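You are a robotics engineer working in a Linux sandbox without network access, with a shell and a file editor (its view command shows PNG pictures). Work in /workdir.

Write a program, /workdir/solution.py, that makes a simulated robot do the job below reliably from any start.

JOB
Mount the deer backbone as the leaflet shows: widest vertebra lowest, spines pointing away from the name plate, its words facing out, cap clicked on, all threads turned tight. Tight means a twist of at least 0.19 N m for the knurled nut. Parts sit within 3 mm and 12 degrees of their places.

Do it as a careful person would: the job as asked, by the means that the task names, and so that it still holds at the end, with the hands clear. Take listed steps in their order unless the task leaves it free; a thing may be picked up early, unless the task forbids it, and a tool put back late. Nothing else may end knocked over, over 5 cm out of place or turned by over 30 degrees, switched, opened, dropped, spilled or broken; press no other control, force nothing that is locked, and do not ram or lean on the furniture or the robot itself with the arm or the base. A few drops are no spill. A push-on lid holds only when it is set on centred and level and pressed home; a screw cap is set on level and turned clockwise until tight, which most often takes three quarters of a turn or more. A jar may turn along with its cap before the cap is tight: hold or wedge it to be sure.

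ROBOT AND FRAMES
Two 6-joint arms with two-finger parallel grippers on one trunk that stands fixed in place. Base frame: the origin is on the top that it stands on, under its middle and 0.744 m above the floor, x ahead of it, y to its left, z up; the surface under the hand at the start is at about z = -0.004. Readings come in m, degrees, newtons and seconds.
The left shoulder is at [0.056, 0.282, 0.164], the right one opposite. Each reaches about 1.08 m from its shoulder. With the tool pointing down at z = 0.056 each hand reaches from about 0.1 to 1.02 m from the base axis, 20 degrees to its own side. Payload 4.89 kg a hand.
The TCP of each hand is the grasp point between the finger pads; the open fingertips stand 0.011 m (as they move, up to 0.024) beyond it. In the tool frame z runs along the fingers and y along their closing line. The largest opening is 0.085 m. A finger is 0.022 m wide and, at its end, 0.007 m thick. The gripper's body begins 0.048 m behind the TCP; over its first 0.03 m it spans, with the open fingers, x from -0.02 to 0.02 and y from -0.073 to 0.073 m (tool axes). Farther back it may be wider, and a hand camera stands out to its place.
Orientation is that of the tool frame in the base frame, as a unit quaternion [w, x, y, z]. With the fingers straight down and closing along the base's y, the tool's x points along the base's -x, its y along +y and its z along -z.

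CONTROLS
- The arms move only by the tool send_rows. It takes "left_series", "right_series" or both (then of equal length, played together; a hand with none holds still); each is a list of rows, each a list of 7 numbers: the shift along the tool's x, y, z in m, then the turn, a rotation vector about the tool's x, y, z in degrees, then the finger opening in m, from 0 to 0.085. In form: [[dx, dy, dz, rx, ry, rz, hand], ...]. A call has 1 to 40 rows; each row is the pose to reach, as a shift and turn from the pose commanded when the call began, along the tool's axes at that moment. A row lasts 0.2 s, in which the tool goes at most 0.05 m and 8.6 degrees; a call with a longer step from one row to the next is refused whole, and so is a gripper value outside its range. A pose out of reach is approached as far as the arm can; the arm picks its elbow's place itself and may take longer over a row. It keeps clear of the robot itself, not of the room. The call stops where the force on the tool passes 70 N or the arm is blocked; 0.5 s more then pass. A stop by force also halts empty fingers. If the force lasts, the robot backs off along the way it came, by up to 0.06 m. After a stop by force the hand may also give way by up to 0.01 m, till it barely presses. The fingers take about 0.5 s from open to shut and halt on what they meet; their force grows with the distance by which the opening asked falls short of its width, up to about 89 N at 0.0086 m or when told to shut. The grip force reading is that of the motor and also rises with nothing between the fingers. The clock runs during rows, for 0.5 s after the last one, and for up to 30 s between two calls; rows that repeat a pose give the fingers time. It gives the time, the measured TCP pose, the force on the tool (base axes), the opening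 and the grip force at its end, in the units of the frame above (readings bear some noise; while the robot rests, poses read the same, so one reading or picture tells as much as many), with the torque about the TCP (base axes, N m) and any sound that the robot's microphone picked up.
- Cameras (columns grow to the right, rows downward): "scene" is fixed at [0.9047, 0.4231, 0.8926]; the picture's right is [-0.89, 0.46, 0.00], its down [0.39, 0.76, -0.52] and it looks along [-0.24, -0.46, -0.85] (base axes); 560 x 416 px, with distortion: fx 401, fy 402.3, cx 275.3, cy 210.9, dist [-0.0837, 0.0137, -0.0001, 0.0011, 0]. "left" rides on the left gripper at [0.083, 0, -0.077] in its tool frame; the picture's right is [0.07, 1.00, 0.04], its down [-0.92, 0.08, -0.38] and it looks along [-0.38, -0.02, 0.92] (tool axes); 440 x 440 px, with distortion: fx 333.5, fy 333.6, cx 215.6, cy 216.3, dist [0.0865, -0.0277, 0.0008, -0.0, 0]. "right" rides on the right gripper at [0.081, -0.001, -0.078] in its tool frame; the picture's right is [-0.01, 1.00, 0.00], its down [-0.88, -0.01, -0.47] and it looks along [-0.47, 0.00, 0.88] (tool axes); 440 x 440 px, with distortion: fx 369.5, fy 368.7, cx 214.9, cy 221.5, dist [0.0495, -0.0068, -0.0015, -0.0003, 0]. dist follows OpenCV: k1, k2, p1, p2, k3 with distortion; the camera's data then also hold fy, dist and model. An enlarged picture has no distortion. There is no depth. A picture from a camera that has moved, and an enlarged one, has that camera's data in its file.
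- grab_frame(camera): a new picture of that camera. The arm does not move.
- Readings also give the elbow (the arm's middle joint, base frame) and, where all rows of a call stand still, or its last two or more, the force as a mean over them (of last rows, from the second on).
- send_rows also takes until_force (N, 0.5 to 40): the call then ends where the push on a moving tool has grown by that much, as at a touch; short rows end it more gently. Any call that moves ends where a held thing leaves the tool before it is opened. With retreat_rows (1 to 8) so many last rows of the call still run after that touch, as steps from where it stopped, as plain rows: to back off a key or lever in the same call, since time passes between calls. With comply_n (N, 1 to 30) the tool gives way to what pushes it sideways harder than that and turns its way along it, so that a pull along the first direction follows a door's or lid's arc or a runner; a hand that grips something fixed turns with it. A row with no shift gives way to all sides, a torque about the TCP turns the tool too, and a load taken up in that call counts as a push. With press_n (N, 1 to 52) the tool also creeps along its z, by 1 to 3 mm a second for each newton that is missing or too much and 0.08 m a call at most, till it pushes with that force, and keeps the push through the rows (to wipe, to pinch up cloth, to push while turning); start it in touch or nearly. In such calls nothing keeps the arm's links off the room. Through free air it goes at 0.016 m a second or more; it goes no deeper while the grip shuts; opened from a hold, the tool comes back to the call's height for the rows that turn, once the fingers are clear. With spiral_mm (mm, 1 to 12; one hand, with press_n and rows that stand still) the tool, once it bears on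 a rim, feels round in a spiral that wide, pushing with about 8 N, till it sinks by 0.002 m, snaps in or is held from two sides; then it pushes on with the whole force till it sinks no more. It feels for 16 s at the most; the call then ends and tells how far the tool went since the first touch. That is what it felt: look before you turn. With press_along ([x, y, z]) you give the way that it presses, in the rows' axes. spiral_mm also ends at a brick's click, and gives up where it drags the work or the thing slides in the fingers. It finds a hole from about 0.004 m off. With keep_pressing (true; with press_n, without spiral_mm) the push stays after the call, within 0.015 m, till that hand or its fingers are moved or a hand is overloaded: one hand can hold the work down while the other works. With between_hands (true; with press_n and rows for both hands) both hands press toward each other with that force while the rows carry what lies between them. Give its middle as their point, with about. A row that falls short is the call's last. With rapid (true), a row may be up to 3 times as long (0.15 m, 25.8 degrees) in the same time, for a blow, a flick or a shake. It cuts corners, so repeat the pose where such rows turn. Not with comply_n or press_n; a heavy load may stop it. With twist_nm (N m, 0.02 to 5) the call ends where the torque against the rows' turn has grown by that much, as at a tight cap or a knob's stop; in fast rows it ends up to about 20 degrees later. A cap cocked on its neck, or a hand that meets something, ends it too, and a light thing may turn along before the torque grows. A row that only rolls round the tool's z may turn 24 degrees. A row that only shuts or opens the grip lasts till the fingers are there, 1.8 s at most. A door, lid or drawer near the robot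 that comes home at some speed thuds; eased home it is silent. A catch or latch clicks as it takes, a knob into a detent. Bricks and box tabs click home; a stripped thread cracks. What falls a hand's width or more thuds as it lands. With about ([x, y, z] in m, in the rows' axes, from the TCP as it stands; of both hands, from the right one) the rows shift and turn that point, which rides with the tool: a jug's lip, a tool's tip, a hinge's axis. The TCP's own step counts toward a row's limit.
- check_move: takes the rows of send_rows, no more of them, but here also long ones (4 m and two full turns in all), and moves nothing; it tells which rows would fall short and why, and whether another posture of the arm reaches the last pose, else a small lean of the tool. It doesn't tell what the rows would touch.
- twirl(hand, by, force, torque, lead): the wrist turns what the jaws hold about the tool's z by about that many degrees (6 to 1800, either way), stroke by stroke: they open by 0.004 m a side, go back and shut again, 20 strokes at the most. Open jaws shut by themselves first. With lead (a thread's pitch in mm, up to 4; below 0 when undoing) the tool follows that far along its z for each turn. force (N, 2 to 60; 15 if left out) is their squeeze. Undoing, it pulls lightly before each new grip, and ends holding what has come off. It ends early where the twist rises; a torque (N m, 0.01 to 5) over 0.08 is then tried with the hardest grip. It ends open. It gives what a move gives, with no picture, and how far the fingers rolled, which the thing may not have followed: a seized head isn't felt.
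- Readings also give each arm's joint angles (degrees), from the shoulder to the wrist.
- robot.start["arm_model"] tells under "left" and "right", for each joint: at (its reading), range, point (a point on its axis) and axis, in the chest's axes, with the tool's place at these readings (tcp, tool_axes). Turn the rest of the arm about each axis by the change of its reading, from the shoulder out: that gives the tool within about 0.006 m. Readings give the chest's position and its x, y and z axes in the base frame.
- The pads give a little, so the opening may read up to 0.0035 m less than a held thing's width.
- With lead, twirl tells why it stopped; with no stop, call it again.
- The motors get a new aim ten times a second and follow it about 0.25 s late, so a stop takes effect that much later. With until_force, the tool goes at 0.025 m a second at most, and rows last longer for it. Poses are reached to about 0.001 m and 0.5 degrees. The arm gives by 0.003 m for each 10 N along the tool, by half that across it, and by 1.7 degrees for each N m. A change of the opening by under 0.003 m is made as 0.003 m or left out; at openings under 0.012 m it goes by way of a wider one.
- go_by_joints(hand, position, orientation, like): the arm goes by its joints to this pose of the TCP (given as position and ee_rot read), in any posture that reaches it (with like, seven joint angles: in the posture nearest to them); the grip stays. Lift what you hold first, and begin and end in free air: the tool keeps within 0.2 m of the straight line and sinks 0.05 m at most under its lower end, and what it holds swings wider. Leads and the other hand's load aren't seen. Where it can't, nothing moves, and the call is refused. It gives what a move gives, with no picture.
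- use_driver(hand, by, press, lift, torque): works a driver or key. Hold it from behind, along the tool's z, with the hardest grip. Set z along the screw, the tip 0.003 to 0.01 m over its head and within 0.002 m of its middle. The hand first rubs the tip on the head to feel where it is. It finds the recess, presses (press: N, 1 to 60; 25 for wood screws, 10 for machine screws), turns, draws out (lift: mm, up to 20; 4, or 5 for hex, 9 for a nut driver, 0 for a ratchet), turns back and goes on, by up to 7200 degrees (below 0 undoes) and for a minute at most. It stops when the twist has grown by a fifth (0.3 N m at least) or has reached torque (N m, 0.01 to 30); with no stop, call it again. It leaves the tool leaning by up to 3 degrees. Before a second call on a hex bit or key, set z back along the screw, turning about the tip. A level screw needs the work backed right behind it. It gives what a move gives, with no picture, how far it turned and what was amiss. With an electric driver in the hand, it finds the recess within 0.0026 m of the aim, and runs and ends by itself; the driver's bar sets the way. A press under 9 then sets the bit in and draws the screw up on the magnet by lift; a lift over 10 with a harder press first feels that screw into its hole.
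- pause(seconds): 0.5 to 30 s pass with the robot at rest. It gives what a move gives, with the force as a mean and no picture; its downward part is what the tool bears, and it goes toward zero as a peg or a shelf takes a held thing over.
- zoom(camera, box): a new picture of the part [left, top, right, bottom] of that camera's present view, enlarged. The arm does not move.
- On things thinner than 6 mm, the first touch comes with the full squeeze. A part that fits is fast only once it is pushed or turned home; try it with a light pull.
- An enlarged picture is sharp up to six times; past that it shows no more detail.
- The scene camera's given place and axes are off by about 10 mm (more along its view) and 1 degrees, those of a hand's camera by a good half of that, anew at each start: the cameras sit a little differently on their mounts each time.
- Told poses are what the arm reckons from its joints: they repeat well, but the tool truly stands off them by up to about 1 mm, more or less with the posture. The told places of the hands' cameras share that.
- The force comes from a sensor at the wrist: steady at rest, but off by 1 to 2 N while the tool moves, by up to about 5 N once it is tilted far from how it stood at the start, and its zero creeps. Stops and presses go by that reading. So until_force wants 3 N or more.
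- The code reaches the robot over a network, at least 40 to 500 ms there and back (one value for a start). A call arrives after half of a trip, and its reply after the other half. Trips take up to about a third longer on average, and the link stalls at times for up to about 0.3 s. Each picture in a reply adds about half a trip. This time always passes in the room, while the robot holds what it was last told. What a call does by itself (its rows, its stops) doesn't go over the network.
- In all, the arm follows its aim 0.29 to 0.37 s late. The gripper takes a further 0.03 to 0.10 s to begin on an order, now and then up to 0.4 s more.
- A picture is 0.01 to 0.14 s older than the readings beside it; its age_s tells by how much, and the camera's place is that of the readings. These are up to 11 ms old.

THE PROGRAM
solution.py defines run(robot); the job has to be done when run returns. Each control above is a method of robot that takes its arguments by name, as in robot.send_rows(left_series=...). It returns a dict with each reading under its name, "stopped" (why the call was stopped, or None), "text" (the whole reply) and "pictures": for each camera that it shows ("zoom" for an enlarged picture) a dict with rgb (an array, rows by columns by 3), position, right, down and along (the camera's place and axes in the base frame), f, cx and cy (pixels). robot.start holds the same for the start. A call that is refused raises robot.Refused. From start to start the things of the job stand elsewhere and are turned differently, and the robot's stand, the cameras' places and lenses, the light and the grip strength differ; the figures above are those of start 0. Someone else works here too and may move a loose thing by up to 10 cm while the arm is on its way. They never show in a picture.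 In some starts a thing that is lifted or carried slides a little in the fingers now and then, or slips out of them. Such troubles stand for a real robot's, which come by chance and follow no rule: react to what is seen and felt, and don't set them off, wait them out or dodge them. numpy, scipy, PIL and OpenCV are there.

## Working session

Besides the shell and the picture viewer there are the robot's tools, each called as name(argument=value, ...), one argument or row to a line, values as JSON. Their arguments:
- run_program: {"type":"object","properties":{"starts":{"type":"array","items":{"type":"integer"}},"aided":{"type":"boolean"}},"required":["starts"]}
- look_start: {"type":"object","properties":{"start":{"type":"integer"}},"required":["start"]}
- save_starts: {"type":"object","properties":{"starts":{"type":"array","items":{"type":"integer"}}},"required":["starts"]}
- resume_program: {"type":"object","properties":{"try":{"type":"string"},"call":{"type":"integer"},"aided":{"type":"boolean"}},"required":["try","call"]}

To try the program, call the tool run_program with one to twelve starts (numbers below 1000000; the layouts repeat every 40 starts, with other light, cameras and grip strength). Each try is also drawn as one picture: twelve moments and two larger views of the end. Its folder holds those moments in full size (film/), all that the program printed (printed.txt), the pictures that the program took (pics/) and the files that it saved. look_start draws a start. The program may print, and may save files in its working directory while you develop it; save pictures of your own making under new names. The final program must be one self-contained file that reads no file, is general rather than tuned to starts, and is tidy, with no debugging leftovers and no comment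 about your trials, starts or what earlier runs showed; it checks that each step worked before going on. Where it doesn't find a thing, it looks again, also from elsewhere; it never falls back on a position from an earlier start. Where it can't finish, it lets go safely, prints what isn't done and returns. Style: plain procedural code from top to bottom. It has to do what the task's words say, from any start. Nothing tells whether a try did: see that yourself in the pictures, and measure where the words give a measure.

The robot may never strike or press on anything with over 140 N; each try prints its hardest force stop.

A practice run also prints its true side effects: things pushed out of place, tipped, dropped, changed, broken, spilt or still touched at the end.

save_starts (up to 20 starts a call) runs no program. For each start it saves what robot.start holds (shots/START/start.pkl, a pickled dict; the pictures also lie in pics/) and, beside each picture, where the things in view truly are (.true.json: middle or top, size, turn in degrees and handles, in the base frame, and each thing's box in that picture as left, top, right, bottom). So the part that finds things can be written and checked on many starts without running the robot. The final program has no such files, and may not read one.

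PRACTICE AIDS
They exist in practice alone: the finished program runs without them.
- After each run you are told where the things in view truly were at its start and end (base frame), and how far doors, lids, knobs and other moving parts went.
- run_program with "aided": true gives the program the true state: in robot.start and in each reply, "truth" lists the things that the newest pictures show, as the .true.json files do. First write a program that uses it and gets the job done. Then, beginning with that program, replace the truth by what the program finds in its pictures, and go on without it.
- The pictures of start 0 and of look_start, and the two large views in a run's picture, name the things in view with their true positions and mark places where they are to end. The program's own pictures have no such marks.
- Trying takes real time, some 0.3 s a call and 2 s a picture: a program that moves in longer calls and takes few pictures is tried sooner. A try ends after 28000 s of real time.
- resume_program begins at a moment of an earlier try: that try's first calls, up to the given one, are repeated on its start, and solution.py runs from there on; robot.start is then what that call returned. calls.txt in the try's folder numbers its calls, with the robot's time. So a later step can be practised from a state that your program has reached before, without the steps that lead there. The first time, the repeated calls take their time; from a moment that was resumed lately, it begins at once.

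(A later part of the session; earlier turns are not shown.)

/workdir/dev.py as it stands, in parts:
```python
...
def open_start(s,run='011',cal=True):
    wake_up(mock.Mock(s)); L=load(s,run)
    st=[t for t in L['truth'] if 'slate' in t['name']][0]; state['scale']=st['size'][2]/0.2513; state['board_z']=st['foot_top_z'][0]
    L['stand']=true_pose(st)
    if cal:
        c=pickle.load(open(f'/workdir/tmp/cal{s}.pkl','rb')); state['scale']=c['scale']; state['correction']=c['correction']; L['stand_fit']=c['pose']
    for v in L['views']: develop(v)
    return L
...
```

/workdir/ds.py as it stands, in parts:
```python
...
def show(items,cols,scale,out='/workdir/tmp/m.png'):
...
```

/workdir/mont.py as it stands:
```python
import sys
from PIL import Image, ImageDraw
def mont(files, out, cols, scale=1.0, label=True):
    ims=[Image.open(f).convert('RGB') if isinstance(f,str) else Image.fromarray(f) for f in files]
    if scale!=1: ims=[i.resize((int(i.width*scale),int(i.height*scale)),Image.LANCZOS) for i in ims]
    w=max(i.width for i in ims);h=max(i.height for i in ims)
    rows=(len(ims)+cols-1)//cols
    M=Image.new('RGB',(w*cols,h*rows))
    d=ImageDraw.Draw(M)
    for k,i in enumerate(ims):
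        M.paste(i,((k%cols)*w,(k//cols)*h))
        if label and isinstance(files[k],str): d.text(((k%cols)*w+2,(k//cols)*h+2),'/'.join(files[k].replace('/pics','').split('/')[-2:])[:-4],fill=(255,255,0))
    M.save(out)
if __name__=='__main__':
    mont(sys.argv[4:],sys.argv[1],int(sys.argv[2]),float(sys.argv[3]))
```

```bash
cd /workdir && cat src/c_things.py src/d_look.py src/e_fit.py
```

```text
# ---------------------------------------------------------------- the things' shapes
# A shape is made of convex solids and of marks: loops on or just under a face, such as the rim of a bore.
# Sizes are nominal, in mm; the kit's true scale is measured on the stand. A part's frame lies at the lower end of
# its bore, z along the bore. Assembled, all frames share the stand's axes: spines along +y, slot and words toward -y.

def ring(radius, z, count=32):
    angles = np.arange(count) * 2 * np.pi / count
    return np.c_[radius * np.cos(angles), radius * np.sin(angles), np.full(count, z)]


def rectangle(width, depth, z, y=0):
    return np.array([[i * width / 2, y + j * depth / 2, z] for i, j in ((-1, -1), (1, -1), (1, 1), (-1, 1))])


def block(width, depth, bottom, top, y=0):
    return np.vstack([rectangle(width, depth, bottom, y), rectangle(width, depth, top, y)])


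def lathe(*profile):
    return np.vstack([ring(radius, z) for radius, z in profile])


def ball(centre, radii):
    return centre + radii * np.vstack([ring(np.cos(rise), np.sin(rise), 10) for rise in np.radians([-72, -36, 0, 36, 72])])


def stand_shape():
    slate, collar, shoulder, top = 20.00, 31.20, 218.50, 251.30
    slot_y, slot_top, rod, tip = -42.00, 30.00, 6.00, 2.45
    solids = [block(147, 108.00, 0, slate), block(70.00, 14.00, slate, slot_top, slot_y),
              lathe((20.00, slate), (20.00, 23.00), (13.50, collar)),
              np.vstack([block(rod, rod, collar, shoulder), rectangle(3, 3, 221.80)]),
              lathe((tip, 220), (tip, top - 1), (1.70, top))]
    marks = [(rectangle(62.00, 6.00, slot_top, slot_y), EZ, 0), (rectangle(60.00, 3.80, slot_top - 1, slot_y), EZ, 1)]
    return solids, marks


def disc_shape():
    radius, height, bore, rim = 12.30, 5.90, 4.65, 5.65
    marks = [(ring(rim, height), EZ, 0), (ring(bore, height - 1), EZ, 1), (ring(rim, 0), -EZ, 0), (ring(bore, 1), -EZ, 1)]
    return [lathe((radius, 0), (radius, height))], marks


def nut_shape():
    radius, face, height, bore, rim = 13.50, 12.70, 13.70, 2.65, 3.20
    marks = [(ring(rim, height), EZ, 0), (ring(bore, height - 0.5), EZ, 1), (ring(rim, 0), -EZ, 0), (ring(bore, 0.5), -EZ, 1)]
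    return [lathe((face, 0), (radius, 1), (radius, height - 1), (face, height))], marks


def cap_shape():
    solid = lathe((6.50, 0), (7.20, 5), (7.35, 9), (6.60, 13), (3.50, 17), (0.5, 18.60))
    return [solid], [(ring(3.65, 0), -EZ, 0), (ring(2.65, 1), -EZ, 1)]


def plate_shape():
    border = rectangle(53.00, 20.00, -1.5, 19.50)[:, [0, 2, 1]]
    return [block(58.90, 3.00, 0, 31.4)], [(border, -EY, 0)]


def bone_shape(rank):
    height, reach, length = 29.42 - 0.98 * rank, 63.00 - 7.30 * rank, 42.00 + 1.00 * rank
    radius, face, waist = 13.00, 12.00, 11.00
    solids = [lathe((face, 0), (radius, 1.5), (radius, 3), (waist, 10)), lathe((waist, 2), (waist, height - 2)),
              lathe((waist, height - 10), (radius, height - 3), (radius, height - 1.5), (face, height))]
    marks = [(rectangle(side, side, z), normal, depth) for side, depth in ((9.60, 0), (6.60, 1.5))
             for z, normal in ((height - depth, EZ), (depth, -EZ))]
    return solids, marks


def leaflet_shape():
    return [np.vstack([rectangle(420, 2, 1), rectangle(420, 2, 263.00, 150.00)])], []


def board_shape():
    return [block(825, 305.00, -9, 0)], []


@functools.cache
def shape(kind, rank=0):
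    """A shape's corners, the planes of its faces, its edges with their two faces each, and its marks."""
    builders = {'stand': stand_shape, 'disc': disc_shape, 'nut': nut_shape, 'cap': cap_shape, 'plate': plate_shape,
                'leaflet': leaflet_shape, 'board': board_shape}
    solids, marks = bone_shape(rank) if kind == 'bone' else builders[kind]()
    planes, firsts, edges, sides = [], [], [], []
    for solid in solids:
        hull = ConvexHull(solid * MM)
        firsts.append(len(planes))
        for face, (corners, neighbours) in enumerate(zip(hull.simplices, hull.neighbors)):
            for corner, neighbour in enumerate(neighbours):
                if face < neighbour and hull.equations[face, :3] @ hull.equations[neighbour, :3] < 0.99999:
                    edges.append(hull.points[np.delete(corners, corner)])
                    sides.append((len(planes) + face, len(planes) + neighbour))
        planes.extend(hull.equations)
    planes, sides, corners = np.array(planes), np.array(sides), np.vstack(solids) * MM
    low, high = corners.min(0), corners.max(0)
    bend = (planes[sides[:, 0], :3] * planes[sides[:, 1], :3]).sum(1)
    return {'corners': corners, 'planes': planes, 'firsts': firsts, 'edges': np.array(edges), 'sides': sides,
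            'creases': (bend < 0.8) & (kind != 'bone'), 'size': high - low, 'middle': (low + high) / 2,
            'marks': [(np.stack([loop, np.roll(loop, 1, 0)], 1) * MM, normal, depth * MM) for loop, normal, depth in marks]}


def shape_of(thing):
    return shape(thing['kind'], thing.get('rank', 0))


def scale_of(thing):
    return 1.0 if thing['kind'] == 'leaflet' else state['scale']


def size(thing):
    return shape_of(thing)['size'] * scale_of(thing)


def middle(thing):
    """The middle of a thing's bounding box, in its own frame."""
    return shape_of(thing)['middle'] * scale_of(thing)


# ---------------------------------------------------------------- taking pictures

def camera(view):
    return view['told'] @ state['correction'][view['hand']]


def camera_now(hand):
    return tool(hand) @ state['mount'][hand] @ state['correction'][hand]


def project(view, points, pose=None):
    local = carry(inverse(camera(view) if pose is None else pose), points)
    return view['centre'] + view['f'] * local[..., :2] / np.maximum(local[..., 2:], 1e-3)


def take(hand, point=None, radius=None):
    """An undistorted picture of a ball round the point, or of all that the hand's camera sees."""
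    lens = state['lens'][hand]
    rows, columns = lens['rgb'].shape[:2]
    box = [0, 0, columns, rows]
    if point is not None:
        local = carry(inverse(camera_now(hand)), point)
        ray = local[:2] / local[2]
        pixel = np.array([lens['cx'], lens['cy']]) + lens['f'] * ray * (1 + lens['dist'][0] * ray @ ray)
        half = np.clip(lens['f'] * radius / local[2], rows / 12, rows / 2)
        pixel = np.clip(pixel, half, [columns - half, rows - half])
        box = [int(round(value)) for value in (*(pixel - half), *(pixel + half))]
    picture = call('zoom', camera=hand, box=box)['pictures']['zoom']
    return develop({'hand': hand, 'rgb': np.asarray(picture['rgb'], np.uint8), 'f': picture['f'],
                    'told': told_camera(picture), 'centre': np.array([picture['cx'], picture['cy']]),
                    'tool': tool(hand), 'gap': state['read'][hand + '_finger_gap']})


def develop(view):
    """Add the picture's tones, with its colours stressed, and the mask of what the gripper leaves open."""
    rgb = view['rgb'].astype(np.float32)
    view['tones'] = 255 * (rgb / 255) ** 0.75 @ np.float32([[0.4, 1.0, 0.4], [0.5, -1.0, 0.4], [0.3, 0, -0.8]])
    mask = np.ones(rgb.shape[:2], np.uint8)
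    for box in hand_boxes(min(view['gap'], 0.085))[[0, 1, 2, 4, 5, 6]]:
        corners = project(view, carry(view['tool'], box_corners([box])))
        cv2.fillConvexPoly(mask, cv2.convexHull(np.clip(corners, -9999, 9999).astype(np.int32)), 0)
    view['open'] = mask > 0
    return view


def viewpoint(hand, point, distance, slant, azimuth, tilt):
    """The tool pose that puts the camera at this distance from the point, this many degrees off straight above it."""
    attitude = hand_down((0, 0, 0), azimuth, tilt)
    eye = point + carry(turn(EZ, azimuth) @ turn(EY, slant), distance * EZ)
    return shift(*(eye - (attitude @ state['mount'][hand] @ state['correction'][hand])[:3, 3])) @ attitude


def effort(hand, pose):
    """About how many rows it takes to get there."""
    now = state['aim'][hand]
    return max(apart(now, pose)[0] / 0.045, apart(now, pose)[1] / 7.5, abs(wrist_roll(hand, pose) - wrist_roll(hand, now)) / 7.5)


def travel_to_any(hand, poses, room=0.012):
    """Go to the first of these poses that is free and can be reached. Tells whether there was one."""
    cloud = obstacles(hand)
    free = [pose for pose in poses if clearance(hand, pose, state['gap'][hand], cloud, state['load'][hand]) > room]
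    for pose in free[:5]:
        way = find_way(hand, state['aim'][hand], pose)
        if way is not None:
            follow(hand, way)
            return True
    return False


def look(hand, point, radius, distance, slant=0.0, azimuths=range(0, 360, 20), tilt=None):
    """Bring the camera over the point and take a picture; None if the arm cannot get there."""
    tilts = (12 - 0.6 * slant, 25 - slant, 38 - slant) if tilt is None else (tilt,)
    for tilt in tilts:
        poses = [viewpoint(hand, point, distance, slant, azimuth, tilt) for azimuth in azimuths]
        poses.sort(key=lambda pose: effort(hand, pose) + abs(wrist_roll(hand, pose)) / 90 + 600 * brush(hand, pose))
        if travel_to_any(hand, poses):
            return take(hand, point if radius else None, radius)
    return None


# ---------------------------------------------------------------- fitting shapes to pictures

def hidden_by(thing, points, eye):
    """Which points the thing's solids hide from the eye, all in the thing's frame."""
    form, scale = shape_of(thing), scale_of(thing)
    normals, offsets = form['planes'][:, :3].astype(np.float32), form['planes'][:, 3] * scale + 0.1 * MM
    here = points.astype(np.float32) @ normals.T + offsets.astype(np.float32)
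    change = (normals @ eye + offsets).astype(np.float32) - here
    crossing = -here / np.where(change == 0, 1e-9, change)
    enters = np.maximum.reduceat(np.where(change < 0, crossing, 0), form['firsts'], axis=1)
    leaves = np.minimum.reduceat(np.where(change >= 0, crossing, 1), form['firsts'], axis=1)
    return (np.maximum(enters, 0) < leaves).any(1)


def outline(thing, pose, view, count=260, others=()):
    """Points on the edges that the thing would show in this view, with their pixels and the edges' normals there."""
    form, scale = shape_of(thing), scale_of(thing)
    eye = carry(inverse(pose), camera(view)[:3, 3])
    facing = (form['planes'] @ np.r_[eye / scale, 1] > 0)[form['sides']]
    edges = [form['edges'][(facing[:, 0] != facing[:, 1]) | (facing[:, 0] & form['creases'])]]
    lifts = [np.zeros((len(edges[0]), 3))]
    for loop, normal, depth in form['marks']:
        if unit(eye - loop[0, 0] * scale) @ normal > (0.6 if depth else 0.2):
            edges.append(loop)
            lifts.append(np.tile(normal * depth, (len(loop), 1)))
    edges, lifts = np.concatenate(edges) * scale, np.concatenate(lifts)
    along = edges[:, 1] - edges[:, 0]
    ends = np.r_[0, np.cumsum(np.linalg.norm(unit(edges[:, 1] - eye) - unit(edges[:, 0] - eye), axis=1))]
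    rows, columns = view['open'].shape
    step = min(ends[-1] / count, 4 * rows / count / view['f'])
    share, index = np.modf(np.interp(np.arange(step / 2, ends[-1], step), ends, np.arange(len(ends))))
    index = index.astype(int)
    local = edges[index, 0] + share[:, None] * along[index]
    points = carry(pose, local)
    pixels = project(view, points)
    shown = ((pixels > 2) & (pixels < [columns - 3, rows - 3])).all(1)
    shown[shown] = view['open'][tuple(pixels[shown, ::-1].astype(int).T)]
    in_view = shown.mean()
    shown[shown] = ~hidden_by(thing, (local + lifts[index])[shown], eye)
    for other, place in others:
        back = inverse(place)
        shown[shown] = ~hidden_by(other, carry(back, points[shown]), carry(back @ pose, eye))
    tangents = unit(project(view, carry(pose, local + 1e-4 * unit(along[index]))[shown]) - pixels[shown])
    return {'points': points[shown], 'pixels': pixels[shown], 'normals': tangents[:, ::-1] * [1, -1], 'in_view': in_view}


def pixels_per_metre(view, point):
    return view['f'] / max(carry(inverse(camera(view)), point)[2], 0.03)


def gradients(image, blur):
    image = cv2.GaussianBlur(image.astype(np.float32), (0, 0), blur)
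    return cv2.Sobel(image, -1, 1, 0, scale=1 / 8), cv2.Sobel(image, -1, 0, 1, scale=1 / 8)


def edge_maps(view, shrink):
    """For each of twelve directions, how clearly the shrunk picture shows an edge across it."""
    if ('maps', shrink) not in view:
        dx, dy = gradients(cv2.resize(view['tones'], None, fx=1 / shrink, fy=1 / shrink, interpolation=cv2.INTER_AREA), 0.7)
        xx, xy, yy = (dx * dx).sum(2), (dx * dy).sum(2), (dy * dy).sum(2)
        floor = 1.2 * np.sqrt(np.percentile(xx + yy, 35))
        across = [np.sqrt(np.maximum(xx * np.cos(a) ** 2 + xy * np.sin(2 * a) + yy * np.sin(a) ** 2, 0))
                  for a in np.arange(12, dtype=np.float32) * np.float32(np.pi / 12)]
        clear = [np.maximum(across[k] - 1.5 * across[k - 6] - floor, 0) for k in range(12)]
        view['maps', shrink] = np.array([cv2.GaussianBlur(edge / (edge + 4 + floor), (0, 0), 0.7) for edge in clear])
    return view['maps', shrink]


def best_shift(view, edge, reach, grain):
    """The shift in pixels, by up to reach metres, that lays these edges best on the picture, and how well."""
    if len(edge['points']) < 12:
        return np.zeros(2), 0.0
    density = pixels_per_metre(view, edge['points'].mean(0))
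    shrink = int(np.clip(round(grain * density), 1, 8))
    span = int(np.clip(reach * density / shrink, 2, 90))
    if ('windows', shrink, span) not in view:
        padded = np.pad(edge_maps(view, shrink), ((0, 0), (span, span + 1), (span, span + 1)), constant_values=0.05)
        view['windows', shrink, span] = sliding_window_view(padded, (2 * span + 1, 2 * span + 1), (1, 2))
    columns, rows = ((edge['pixels'] + 0.5) / shrink).astype(int).T
    directions = np.round(np.arctan2(edge['normals'][:, 1], edge['normals'][:, 0]) * 12 / np.pi).astype(int) % 12
    scores = view['windows', shrink, span][directions, rows, columns].mean(0)
    row, column = np.unravel_index(scores.argmax(), scores.shape)
    return shrink * (np.array([column, row]) - span), scores.max()


def edge_offsets(view, pixels, normals, spread):
    """How far along each normal the picture shows the likeliest edge, and how clear that edge is (0 to 1)."""
    if 'slopes' not in view:
        view['slopes'] = gradients(view['tones'], 1.1)
        view['grain'] = np.percentile(np.linalg.norm(view['slopes'][0], axis=2), 40)
    steps = np.arange(-int(2.5 * spread) - 2, int(2.5 * spread) + 3)
    tangents = normals[:, ::-1] * [1, -1]
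    spots = pixels[:, None] + steps[:, None] * normals[:, None]
    dx, dy = (sum(cv2.remap(slope, (spots + side * tangents[:, None]).astype(np.float32), None, cv2.INTER_LINEAR)
                  for side in (-2, 0, 2)) / 3 for slope in view['slopes'])
    across, along = (np.linalg.norm(dx * way[:, None, :1] + dy * way[:, None, 1:], axis=2) for way in (normals, tangents))
    strength = np.maximum(across - 1.5 * along - 1.3 * view['grain'], 0)[:, 1:-1]
    before, here, after = across[:, :-2], across[:, 1:-1], across[:, 2:]
    clear = np.where((here > before) & (here >= after), strength / (strength + 0.5 + view['grain']), 0)
    places = steps[1:-1] + np.clip(0.5 * (before - after) / np.minimum(before - 2 * here + after, -1e-6), -0.5, 0.5)
    best = np.arange(len(pixels)), (clear * np.exp(-0.5 * (places / spread) ** 2)).argmax(1)
    return places[best], clear[best]


def fit(thing, guess, views, doubt, reach=0.0, others=(), calibrate=(), scale_doubt=0.0):
    """Lay the thing's shape on the views. Gives its pose and, for each view, the share of its edges that are seen.

    doubt is how far the guess may be off: along x, y and z in m, then about x, y and z in degrees. With reach, each
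    view is first searched that far round the guess. The cameras named in calibrate and the kit's scale are corrected too.
    """
    grain = GRAIN[thing['kind']]
    doubts = np.r_[doubt[:3], np.radians(doubt[3:]), scale_doubt,
                   np.concatenate([CAMERA_DOUBT * (hand in calibrate) for hand in HANDS]),
                   np.full(2 * len(views), POSTURE_DOUBT * (len(views) > 1))]
    pose, moved = guess.copy(), np.zeros(len(doubts))
    for spread in ([None] if reach else []) + [2.2 * grain, 1.6 * grain, 1.1 * grain, 0.8 * grain, 0.6 * grain, 0.5 * grain, 0.5 * grain]:
        pivot = carry(pose, middle(thing))
        matrices, misses, support = [np.eye(len(doubts))], [-moved], []
        for number, view in enumerate(views):
            edge = outline(thing, pose, view, others=others)
            if len(edge['points']) < 12:
                support.append(0.0)
                continue
            lens, normals = camera(view), edge['normals']
            first = next(k for k, earlier in enumerate(views) if np.allclose(earlier['told'], view['told'], atol=3e-4))
            own = slice(19 + 2 * first, 21 + 2 * first)
            local = carry(inverse(lens), edge['points'])
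            density = view['f'] / local[:, 2]
            if spread is None:
                offsets, weights = normals @ best_shift(view, edge, reach, grain)[0], np.ones(len(normals))
            else:
                pixels = edge['pixels'] + density[:, None] * (moved * doubts)[own]
                width = np.clip(spread * np.median(density), 1.2, 16)
                offsets, clear = edge_offsets(view, pixels, normals, width)
                weights = clear * np.exp(-0.5 * (offsets / width) ** 2)
                support.append(weights.mean())
            pull = np.c_[normals, -(normals * local[:, :2]).sum(1) / local[:, 2]]
            world = pull @ lens[:3, :3].T
            matrix = np.zeros((len(normals), len(doubts)))
            matrix[:, :7] = np.c_[world, np.cross(edge['points'] - pivot, world),
                                  (world * (edge['points'] - pose[:3, 3])).sum(1)]
            column = 7 + 6 * HANDS.index(view['hand'])
            matrix[:, column:column + 6] = -np.c_[pull, np.cross(local, pull)]
            matrix[:, own] = normals
            trust = np.sqrt(weights) / np.maximum(grain, 1.5 / density)
            matrices.append(matrix * doubts * trust[:, None])
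            misses.append(offsets / density * trust)
        matrix, miss = np.vstack(matrices), np.concatenate(misses)
        change = np.linalg.solve(matrix.T @ matrix, matrix.T @ miss)
        moved += change
        change *= doubts
        pose = shift(*(pivot + change[:3])) @ turn(change[3:6], np.degrees(1)) @ shift(*-pivot) @ pose
        state['scale'] *= 1 + change[6]
        for hand, part in zip(HANDS, (change[7:13], change[13:19])):
            state['correction'][hand] = state['correction'][hand] @ shift(*part[:3]) @ turn(part[3:], np.degrees(1))
    return pose, np.array(support)


GRAIN = {'stand': 0.6 * MM, 'disc': 0.4 * MM, 'nut': 0.45 * MM, 'cap': 0.4 * MM, 'plate': 0.5 * MM, 'bone': 0.8 * MM,
         'leaflet': 5 * MM, 'board': 4 * MM}
CAMERA_DOUBT = np.r_[np.full(3, 7 * MM), np.full(3, np.radians(0.8))]
POSTURE_DOUBT = 0.3 * MM
```

```bash
cd /workdir && cat dev.py ds.py tmp/cal.py mock.py exp/aid.py
```

```text
# exec'd by dev scripts: loads the sources and dataset helpers
import sys,glob,time,pickle; sys.path.insert(0,'/workdir')
from ds import load, show
import mock
for _f in sorted(glob.glob('/workdir/src/*.py')): exec(compile(open(_f).read(),_f,'exec'))
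np.set_printoptions(precision=2,suppress=True,linewidth=170)
STARTS=(1,3,4,5,7,8,12,13,18)
KIND = {'slate': 'stand', 'loin ': 'bone', 'cork ': 'disc', 'name ': 'plate', 'knurl': 'nut', 'acorn': 'cap'}
def kind_of(t): return KIND.get(t['name'][:5]) or ('leaflet' if 'leaflet' in t['name'] else 'board' if 'board' in t['name'] else None)
def thing_of(t):
    k=kind_of(t); th=dict(kind=k,name=k)
    if k=='bone': th['rank']=int(round((126.3-1000*t['size'][0]/state['scale'])/14.6))
    return th
def true_pose(t):
    th=thing_of(t); c=np.array(t['centre'])
    if th['kind']=='stand': return upright([c[0],c[1],t['foot_top_z'][0]],t['yaw'])
    if th['kind']=='board': return upright(c,t['yaw'])
    if th['kind']=='leaflet': return upright([c[0],c[1],t['foot_top_z'][0]],t['yaw'])@shift(y=-0.0965)
    if th['kind']=='cap' and t['tilt']>45: return upright(c,t['yaw'])@turn(EX,-90)@shift(*-middle(th))
    return upright(c,t['yaw'])@shift(*-middle(th))
def open_start(s,run='011',cal=True):
    wake_up(mock.Mock(s)); L=load(s,run)
    st=[t for t in L['truth'] if 'slate' in t['name']][0]; state['scale']=st['size'][2]/0.2513; state['board_z']=st['foot_top_z'][0]
    L['stand']=true_pose(st)
    if cal:
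        c=pickle.load(open(f'/workdir/tmp/cal{s}.pkl','rb')); state['scale']=c['scale']; state['correction']=c['correction']; L['stand_fit']=c['pose']
    for v in L['views']: develop(v)
    return L
def draw(v,things,count=400):
    im=v['rgb'].copy(); im[~v['open']]//=2
    for th,pose in things:
        for u in outline(th,pose,v,count)['pixels']: cv2.circle(im,tuple((u*16).round().astype(int)),14,(255,0,255),-1,cv2.LINE_AA,4)
    return im
def err(pose,true): return np.r_[1000*(pose[:3,3]-true[:3,3]),turn_vector(pose@inverse(true))]
import pickle,cv2,glob,sys
sys.path.insert(0,'/workdir')
from mont import mont
def load(s,run='011'): return pickle.load(open(f'/workdir/runs/{run}_start{s}/log.pkl','rb'))
def show(items,cols,scale,out='/workdir/tmp/m.png'):
    import numpy as np
    ims=[]
    for lab,im in items:
        im=np.ascontiguousarray(cv2.resize(im,None,fx=scale,fy=scale,interpolation=cv2.INTER_AREA))
        cv2.putText(im,str(lab),(2,11),0,0.4,(255,255,0),1); ims.append(im)
    h=max(i.shape[0] for i in ims); w=max(i.shape[1] for i in ims)
    M=np.zeros((h*((len(ims)+cols-1)//cols),w*cols,3),np.uint8)
    for k,i in enumerate(ims): M[k//cols*h:k//cols*h+i.shape[0],k%cols*w:k%cols*w+i.shape[1]]=i
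    cv2.imwrite(out,M[:,:,::-1])
exec(open('/workdir/dev.py').read())
it=[]
for s in STARTS:
    L=open_start(s,cal=False); th=dict(kind='stand'); t0=time.time()
    V=[v for v in L['views'] if v['tag'] in('stand_top','stand_all','stand_base')]
    pose,sup=fit(th,L['stand'],V,[.01,.01,.01,.05,.05,2],reach=0.015,calibrate=HANDS,scale_doubt=.02)
    pose,sup=fit(th,pose,V,[.01,.01,.01,.05,.05,2],reach=0.004,calibrate=HANDS,scale_doubt=.02)
    V=[v for v in L['views'] if v['tag'].startswith('stand')]
    pose,sup=fit(th,pose,V,[.01,.01,.01,.05,.05,2],reach=0.004,calibrate=HANDS,scale_doubt=.02)
    print(s,err(pose,L['stand']),round(state['scale']*251.3,1),[t['size'][2] for t in L['truth'] if 'slate' in t['name']],[err(state['correction'][h],np.eye(4)) for h in HANDS],sup.min().round(2),sup.mean().round(2),round(time.time()-t0,1))
    pickle.dump(dict(scale=state['scale'],correction=state['correction'],pose=pose),open(f'/workdir/tmp/cal{s}.pkl','wb'))
    if s in(4,18): it+=[(s,draw(v,[(th,pose)])) for v in [V[0],V[2],V[3],V[5]]]
show(it,4,1)
import pickle, json, sys, runpy, time
import numpy as np
from scipy.spatial.transform import Rotation as Rot
def load_truth(s):
    T=json.load(open(f'/workdir/shots/{s}/pics/000_scene.true.json'))['things']
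    return T
class Mock:
    class Refused(Exception): pass
    def __init__(self, s):
        self.start = pickle.load(open(f'/workdir/shots/{s}/start.pkl','rb')); self.truth = load_truth(s); self.start['truth'] = self.truth
        self.T = {}; self.gap = {}; self.mount = {}; self.t = 0; self.n = 0; self.pics = 0; self.mock = True
        for h in ('left','right'):
            q = self.start[h+'_ee_rot']; T = np.eye(4); T[:3,:3] = Rot.from_quat(q[1:]+q[:1]).as_matrix(); T[:3,3] = self.start[h+'_position']
            self.T[h] = T; self.gap[h] = 0.085
            p = self.start['pictures'][h]; C = np.eye(4); C[:3,:] = np.c_[p['right'],p['down'],p['along'],p['position']]
            self.mount[h] = np.linalg.inv(T) @ C
    def reply(self):
        r = dict(t=self.t, stopped=None, text='')
        for h in self.T:
            q = Rot.from_matrix(self.T[h][:3,:3]).as_quat().round(3)
            r.update({h+'_position': list(self.T[h][:3,3].round(4)), h+'_ee_rot': [q[3],*q[:3]], h+'_wrist_force':[0,0,0], h+'_ft_torque':[0,0,0], h+'_finger_gap': self.gap[h], h+'_grip_force':0})
        return r
    def send_rows(self, left_series=None, right_series=None, **kw):
        self.n += 1
        for h, rows in (('left',left_series),('right',right_series)):
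            if rows is None: continue
            if not 1 <= len(rows) <= 40: raise self.Refused('rows')
            prev = np.eye(4)
            for r in rows:
                D = np.eye(4); D[:3,3] = r[:3]; D[:3,:3] = Rot.from_rotvec(r[3:6], degrees=True).as_matrix()
                d = np.linalg.inv(prev) @ D; rv = Rot.from_matrix(d[:3,:3]).as_rotvec(degrees=True)
                lim = 24 if np.linalg.norm(rv[:2]) < 0.01 and np.linalg.norm(d[:2,3]) < 1e-4 else 8.6
                if np.linalg.norm(d[:3,3]) > 0.05 or np.linalg.norm(rv) > lim or not 0 <= r[6] <= 0.085: raise self.Refused(f'step {d[:3,3]} {rv} {r[6]}')
                prev = D
            self.T[h] = self.T[h] @ prev; self.gap[h] = r[6]; n = len(rows)
        self.t += 0.2*n + 0.75
        return self.reply()
    def zoom(self, camera, box=None):
        self.pics += 1
        p = dict(self.start['pictures'][camera])
        if box is not None and (box[0] < 0 or box[1] < 0 or box[2] > p['rgb'].shape[1] or box[3] > p['rgb'].shape[0]): raise self.Refused(f'box {box}')
        if camera != 'scene':
            C = self.T[camera] @ self.mount[camera]; p.update(right=C[:3,0],down=C[:3,1],along=C[:3,2],position=C[:3,3])
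        return dict(pictures={'zoom' if box else camera: p}, truth=self.truth, stopped=None)
    def grab_frame(self, camera): return self.zoom(camera)
    def pause(self, seconds): self.t += seconds; return self.reply()
    def check_move(self, **kw): return dict(text='', stopped=None)
if __name__ == '__main__':
    import os; os.chdir('/workdir/tmp')
    for s in map(int, sys.argv[1:]):
        m = Mock(s); t = time.time()
        runpy.run_path('/workdir/solution.py')['run'](m)
        print('start', s, 'sim time', round(m.t), 'calls', m.n, 'pics', m.pics, 'cpu', round(time.time()-t,1))
import pickle, time
np.set_printoptions(precision=4, suppress=True, linewidth=160)
LOG = []
_call = call
def call(name, **a):
    r = _call(name, **a)
    if 'truth' in r and r.get('pictures'): state['truth'] = r['truth']
    if 't' in r: state['t'] = r['t']
    if r.get('heard'): print('   HEARD', r['heard'], state['t'])
    if r.get('stopped') and 'as was asked' not in r['stopped'] and 'amount asked' not in r['stopped']: print('   STOP', r['stopped'], state['t'])
    return r
def keep(v, tag, name=''):
    if v is None: print('no view', tag, name); return
    v = dict(v); v.update(tag=tag, name=name, truth=state.get('truth'), t=state.get('t')); LOG.append(v)
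KIND = {'slate': 'stand', 'loin ': 'bone', 'cork ': 'disc', 'name ': 'plate', 'knurl': 'nut', 'acorn': 'cap'}
def true_pose(part, t):
    c = np.array(t['centre'])
    if part['kind'] == 'stand': return upright([c[0], c[1], t['foot_top_z'][0]], t['yaw'])
    if part['kind'] == 'cap' and t['tilt'] > 45: return upright(c, t['yaw']) @ turn(EX, -90) @ shift(*-middle(part))
    return upright(c, t['yaw']) @ shift(*-middle(part))
def true_world(T):
    st = [t for t in T if 'slate' in t['name']][0]
    state['scale'] = st['size'][2] / ROD_TOP; state['board_z'] = st['foot_top_z'][0]
    parts = {}; n = {}
    for t in T:
        k = KIND.get(t['name'][:5])
        if k:
            i = n[k] = n.get(k, -1) + 1
            p = dict(kind=k, name=k + (str(i) if k in ('bone', 'disc') else ''), rank=i, t=t); put(p, true_pose(p, t)); parts[p['name']] = p
    b = [t for t in T if 'board' in t['name']]; l = [t for t in T if 'leaflet' in t['name']]
    z = state['board_z']
    if l: L = upright([*l[0]['centre'][:2], z - 0.009], l[0]['yaw']) @ shift(y=-0.0965)
    if b: B = upright([*b[0]['centre'][:2], z], b[0]['yaw'])
    if not b and not l: B = upright([0.5, 0.05, z], 100)
    if not l: L = B @ shift(-0.02, 0.205, -0.009)
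    elif not b: B = L @ shift(0.03, -0.2, 0.009)
    state['clouds']['leaflet'] = carry(L, leaflet_cloud()); state['board'] = B
    return parts
def seen(part):
    c = [t for t in state['truth'] if t['name'] == part['t']['name'] and t['size'] == part['t']['size']]
    return c
```

```bash
cd /workdir && cat exp/e6.py; cat old/src1/c_things.py; ls old/src1; ls runs; du -sh runs
```

```text
def grasps(part):
    k = part['kind']; w, d, h = size(part); m = middle(part)
    if k == 'bone': return [(hand_down([0, m[1], 0.003 + fingertip(d)], a), d) for a in (0, 180)]
    if k == 'disc': return [(hand_down([0, 0, -0.004 + fingertip(d)], a), d) for a in range(0, 360, 30)]
    if k == 'nut': return [(hand_down([0, 0, 0.003 + fingertip(d)], a), d) for a in range(0, 360, 30)]
    if k == 'cap': return [(hand_down([0, 0, 0.0105], -90, -90) @ shift(z=0.006 - fingertip(d)), d)]
    if k == 'plate': return [(hand_down([0, 0, 0.024], -90, -25) @ shift(z=-0.013), w)]
def pick_hand(part):
    best = None
    for hand in HANDS:
        cloud = obstacles(hand, (part['name'],)); cloud = cloud[cloud[:, 3] == 0]
        for G, d in grasps(part):
            P = part['pose'] @ G
            sc = min(0.015, clearance(hand, P, d + 0.014, cloud)) - abs(wrist_roll(hand, P)) * 1e-5 - 0.02 * (hand == ('left' if part['kind'] == 'bone' else 'right')) - 0.01 * abs(np.linalg.norm(P[:2, 3] - state['shoulder'][hand][:2]) - 0.5)
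            if best is None or sc > best[0]: best = (sc, hand, G, d)
    return best
def update(part, near):
    c = seen(part)
    if not c: print('   not seen', part['name']); return
    t = min(c, key=lambda t: np.linalg.norm(np.array(t['centre']) - near))
    return t
def run(robot):
    wake_up(robot); t0 = time.time()
    P = true_world(robot.start['truth']); B = state['board']; stand = P['stand']
    try:
        for hand in HANDS:
            p = tool(hand); p[2, 3] = 0.36; slide(hand, p)
        for hand in HANDS:
            keep(look(hand, np.array([0.44 - 0.03 * SIDE[hand], 0.22 * SIDE[hand] - 0.04, 0]), None, 0.6, tilt=25, azimuths=[180, 150, 210, 120, 240]), 'over')
        for hand in HANDS:
            park(OTHER[hand])
            for x in (0.33, 0.11):
                keep(look(hand, carry(B, [x * SIDE[hand], 0, 0]), None, 0.42, tilt=22), 'survey')
            tip = carry(stand['pose'], [0, 0, ROD_TOP * state['scale']]); base = stand['pose'][:3, 3] + [0, 0, 0.02]
            keep(look(hand, base, 0.1, 0.4), 'stand_top')
            for roll, tilt, slant in ((-120, 0, 22), (-30, -20, 32), (60, 0, 22), (150, 20, 8)):
                az = heading(rolled_pose(hand, tip + 0.05 * EZ, -EZ, roll)[:3, 0])
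                v = look(hand, tip, None, 0.15, slant, [az], tilt); keep(v, 'stand_all')
                if v: keep(take(hand, tip - 0.015 * EZ, 0.025), 'stand_tip'); keep(take(hand, base, 0.09), 'stand_base')
        names = ['bone0', 'disc0', 'bone3', 'disc1', 'bone5', 'nut', 'cap', 'plate']
        for name in names:
            part = P[name]
            try:
                sc, hand, G, d = pick_hand(part)
                print(name, hand, round(sc, 4), state['t'])
                park(OTHER[hand]); state['gap'][hand] = 0.085
                c = carry(part['pose'], middle(part)); r = max(size(part)) / 2 + 0.02
                az = heading((part['pose'] @ G)[:3, 0])
                keep(look(hand, c, r, 0.2, azimuths=[az]) or look(hand, c, r, 0.2), 'top', name)
                t = update(part, c)
                if t is None or np.linalg.norm(np.array(t['centre']) - part['t']['centre']) > 0.003:
                    print('   MOVED', t, part['t']); keep(look(hand, c, None, 0.35, tilt=22), 'survey'); t = update(part, c)
                    part['t'] = t; put(part, true_pose(part, t)); sc, hand, G, d = pick_hand(part); park(OTHER[hand]); c = carry(part['pose'], middle(part))
                if sc < -0.012 or (name != 'cap' and t['tilt'] > 3):
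                    for a in (0, 120, 240): keep(look(hand, c, r, 0.17, 28, [a, a + 20, a - 20], 0), 'hover', name)
                    continue
                T = part['pose'] @ G; state['gap'][hand] = d + 0.014
                travel(hand, shift(z=0.06) @ T); keep(take(hand, c, r), 'hover', name)
                t = update(part, c)
                if t is None or np.linalg.norm(np.array(t['centre']) - part['t']['centre']) > 0.003:
                    print('   MOVED2', t, part['t']); continue
                if name == 'plate':
                    keep(look(hand, c, r, 0.17, -20, [az], 40), 'back', name); travel(hand, shift(z=0.06) @ T)
                slide(hand, T, 0.02); set_gap(hand, d - 0.005); old = part['pose']; put(part, None)
                mid = carry(inverse(G), middle(part)); r = max(size(part)[1:].max() / 2, size(part)[0] / 2 if name == 'plate' else 0) + 0.012
                def held(tag):
                    keep(take(hand, carry(tool(hand), mid), r), tag, name); t = update(part, carry(tool(hand), mid))
                    e = t and 1000 * (carry(inverse(tool(hand)), t['centre']) - mid)
                    if not hasattr(robot, 'mock'): print('   ', tag, state['read'][hand + '_finger_gap'], state['read'][hand + '_grip_force'], t and (e.round(1), t['tilt']))
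                    return hasattr(robot, 'mock') or (t is not None and np.linalg.norm(e) < 15)
                slide(hand, shift(z=0.05) @ T, 0.025); ok = held('held')
                pts = carry(inverse(G), part_cloud(part)); state['load'][hand] = np.array([pts.min(0), pts.max(0)])
                S = stand['pose']; tip = carry(S, [0, 0, ROD_TOP * state['scale']]); base = S[:3, 3] + [0, 0, 0.02]
                if name == 'plate':
                    goals = [S @ shift(0, SLOT_Y - 0.005, 0.055) @ G]; target = carry(S, [0, SLOT_Y, 0.03]); tr = 0.05
                elif name == 'cap':
                    goals = [upright(tip + 0.018 * EZ, a) @ G for a in range(0, 360, 15)]; target = tip; tr = 0.025
                else:
                    goals = [shift(z=0.012) @ S @ shift(z=ROD_TOP * state['scale']) @ turn(EZ, a) @ G @ shift(x=-0.02) for a in ([0] if part['kind'] == 'bone' else range(0, 360, 30))]; target = tip - 0.015 * EZ; tr = 0.025
                    if part['kind'] == 'bone': goals = [shift(*(-0.018 * S[:3, 1])) @ goals[0] @ shift(x=-0.01)]
                goals.sort(key=lambda g: effort(hand, g))
                if ok and travel_to_any(hand, goals, 0.002):
                    ok = held('held2'); keep(take(hand, target, tr), 'target', name)
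                    if name not in ('plate', 'cap'): keep(take(hand, base, 0.09), 'target_base', name)
                    t = update(stand, base)
                    if t and np.linalg.norm(np.array(t['centre']) - stand['t']['centre']) > 0.003: print('   STAND MOVED', t); stand['t'] = t; put(stand, true_pose(stand, t))
                else: print('   no place pose', ok)
                if ok:
                    travel(hand, shift(z=0.05) @ T); ok = held('held3')
                state['load'][hand] = None
                if ok:
                    slide(hand, shift(z=0.0005) @ T, 0.02); set_gap(hand, d + 0.014); slide(hand, shift(z=0.06) @ T); put(part, old)
                else:
                    state['gap'][hand] = 0.085
                    keep(look(hand, (c + base) / 2, None, 0.45, tilt=22), 'survey'); t = update(part, c); print('   DROPPED', t)
                    if t:
                        c = np.array(t['centre']); put(part, true_pose(part, t)); keep(look(hand, c, 0.07, 0.2), 'top', name)
                        for a in (0, 120, 240): keep(look(hand, c, 0.06, 0.17, 28, [a, a + 20, a - 20], 0), 'hover', name)
            except Trouble as e:
                print('   TROUBLE', e); state['load'][hand] = None
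    finally:
        pickle.dump(dict(views=LOG, mount=state['mount'], truth=robot.start['truth']), open('log.pkl', 'wb'))
        print('real', round(time.time() - t0), time.strftime('%H:%M:%S'))
        if not hasattr(robot, 'mock'): print(' ' * 2500)
# ---------------------------------------------------------------- the things' shapes
# Sizes are nominal; the kit's true scale is measured on the stand. A part's frame lies at the lower end of its bore,
# z along the bore. Assembled, all frames share the stand's axes: spines along +y, the slot and the words toward -y.

SLATE = np.array([147, 108, 20]) * MM
COLLAR_TOP, SHOULDER, ROD_TOP = 31.2 * MM, 221.8 * MM, 251.3 * MM
SLOT_Y, SLOT_TOP, SLOT_FLOOR = -42 * MM, 30 * MM, 22 * MM
BOARD_THICKNESS = 9 * MM
BONE_WIDTHS = np.array([126.3, 111.7, 97.1, 82.5, 67.9, 53.3]) * MM
BONE_LENGTHS = np.array([55.0, 56.0, 57.0, 58.0, 59.0, 60.0]) * MM
BONE_HEIGHTS = np.array([29.4, 28.4, 27.5, 26.5, 25.5, 24.6]) * MM
BONE_RADIUS = 13 * MM
SIZES = {'disc': np.array([24.6, 24.6, 5.9]) * MM, 'nut': np.array([27.5, 27.5, 13.7]) * MM,
         'cap': np.array([14.7, 14.7, 18.6]) * MM, 'plate': np.array([58.9, 3.0, 31.4]) * MM}


def size(part):
    """Width, depth and height of a part."""
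    rank = part.get('rank', 0)
    nominal = SIZES.get(part['kind'], np.array([BONE_WIDTHS[rank], BONE_LENGTHS[rank], BONE_HEIGHTS[rank]]))
    return nominal * state['scale']


def middle(part):
    """The middle of a part's bounding box, in its own frame."""
    depth, height = size(part)[1:]
    return np.array([0, depth / 2 - BONE_RADIUS * state['scale'] if part['kind'] == 'bone' else 0, height / 2])


def circle(radius, z, count):
    angles = np.arange(count) * 2 * np.pi / count
    return np.c_[radius * np.cos(angles), radius * np.sin(angles), np.full(count, z)]


def part_cloud(part):
    width, depth, height = size(part)
    if part['kind'] == 'plate':
        return sheet([-width / 2, 0, 0], width * EX, height * EZ, 8 * MM)
    if part['kind'] != 'bone':
        return np.vstack([circle(width / 2, z, 12) for z in (0, height / 2, height)])
    radius = BONE_RADIUS * state['scale']
    clouds = [circle(radius, z, 12) for z in (0.2 * height, 0.6 * height, height)]
    for z in (0.4 * height, 0.85 * height):
        clouds.append(line([0, radius, z], [0, depth - radius, z], 6 * MM))
        for side in (-1, 1):
            clouds.append(line([side * radius, 4 * MM, z], [side * width / 2, -7 * MM, z], 6 * MM))
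            clouds.append([[side * 13 * MM, 21 * MM, z]])
    return np.vstack(clouds)


def stand_cloud():
    clouds = [sheet(SLATE * [-0.5, -0.5, 1], SLATE[0] * EX, SLATE[1] * EY, 12 * MM), circle(18 * MM, COLLAR_TOP, 10),
              sheet([-35 * MM, SLOT_Y - 7 * MM, SLOT_TOP], 70 * MM * EX, 14 * MM * EY, 14 * MM)]
    clouds += [line(point + COLLAR_TOP * EZ, point + ROD_TOP * EZ, 12 * MM) for point in circle(4 * MM, 0, 3)]
    return np.vstack(clouds) * state['scale']


def leaflet_cloud():
    """The leaflet's frame lies in the middle of its foot, y toward its back."""
    return sheet([-0.212, 0, 0], 0.424 * EX, [0, 0.15, 0.266], 0.02)


def put(thing, pose):
    """Note where a thing is; None while it is in a hand or its place is unknown."""
    thing['pose'] = pose
    if pose is None:
        state['clouds'].pop(thing['name'], None)
    else:
        state['clouds'][thing['name']] = carry(pose, stand_cloud() if thing['kind'] == 'stand' else part_cloud(thing))


a_base.py
b_arm.py
c_things.py
d_look.py
001_start0
003_start0
004_start0
005_start0
006_start0
007_start1
007_start12
007_start18
007_start3
007_start5
007_start8
008_start1
008_start14
008_start16
008_start6
008_start8
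008_start9
009_start12
010_start12
011_start1
011_start12
011_start13
011_start18
011_start3
011_start4
011_start5
011_start7
011_start8
012_start13
013_start0
781M	runs
```

View /workdir/start0/pics/000_scene.png

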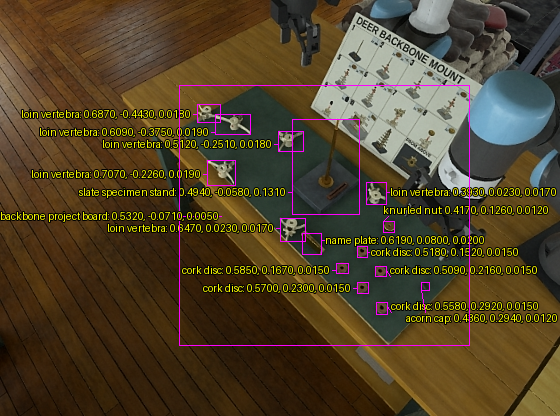

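```bash
cd /workdir && cat > tmp/v1.py <<'E'
exec(open('/workdir/dev.py').read())
it=[]
for s in (4,18,5):
    L=open_start(s)
    for v in L['views']:
        if v['name']=='bone3' and v['tag'] in('top','hover','held','held2'): it.append((f"{s} {v['name']} {v['tag']}",v['rgb']))
print(it[0][1].shape)
show(it,4,1)
E
python tmp/v1.py
```

```text
(440, 440, 3)
```

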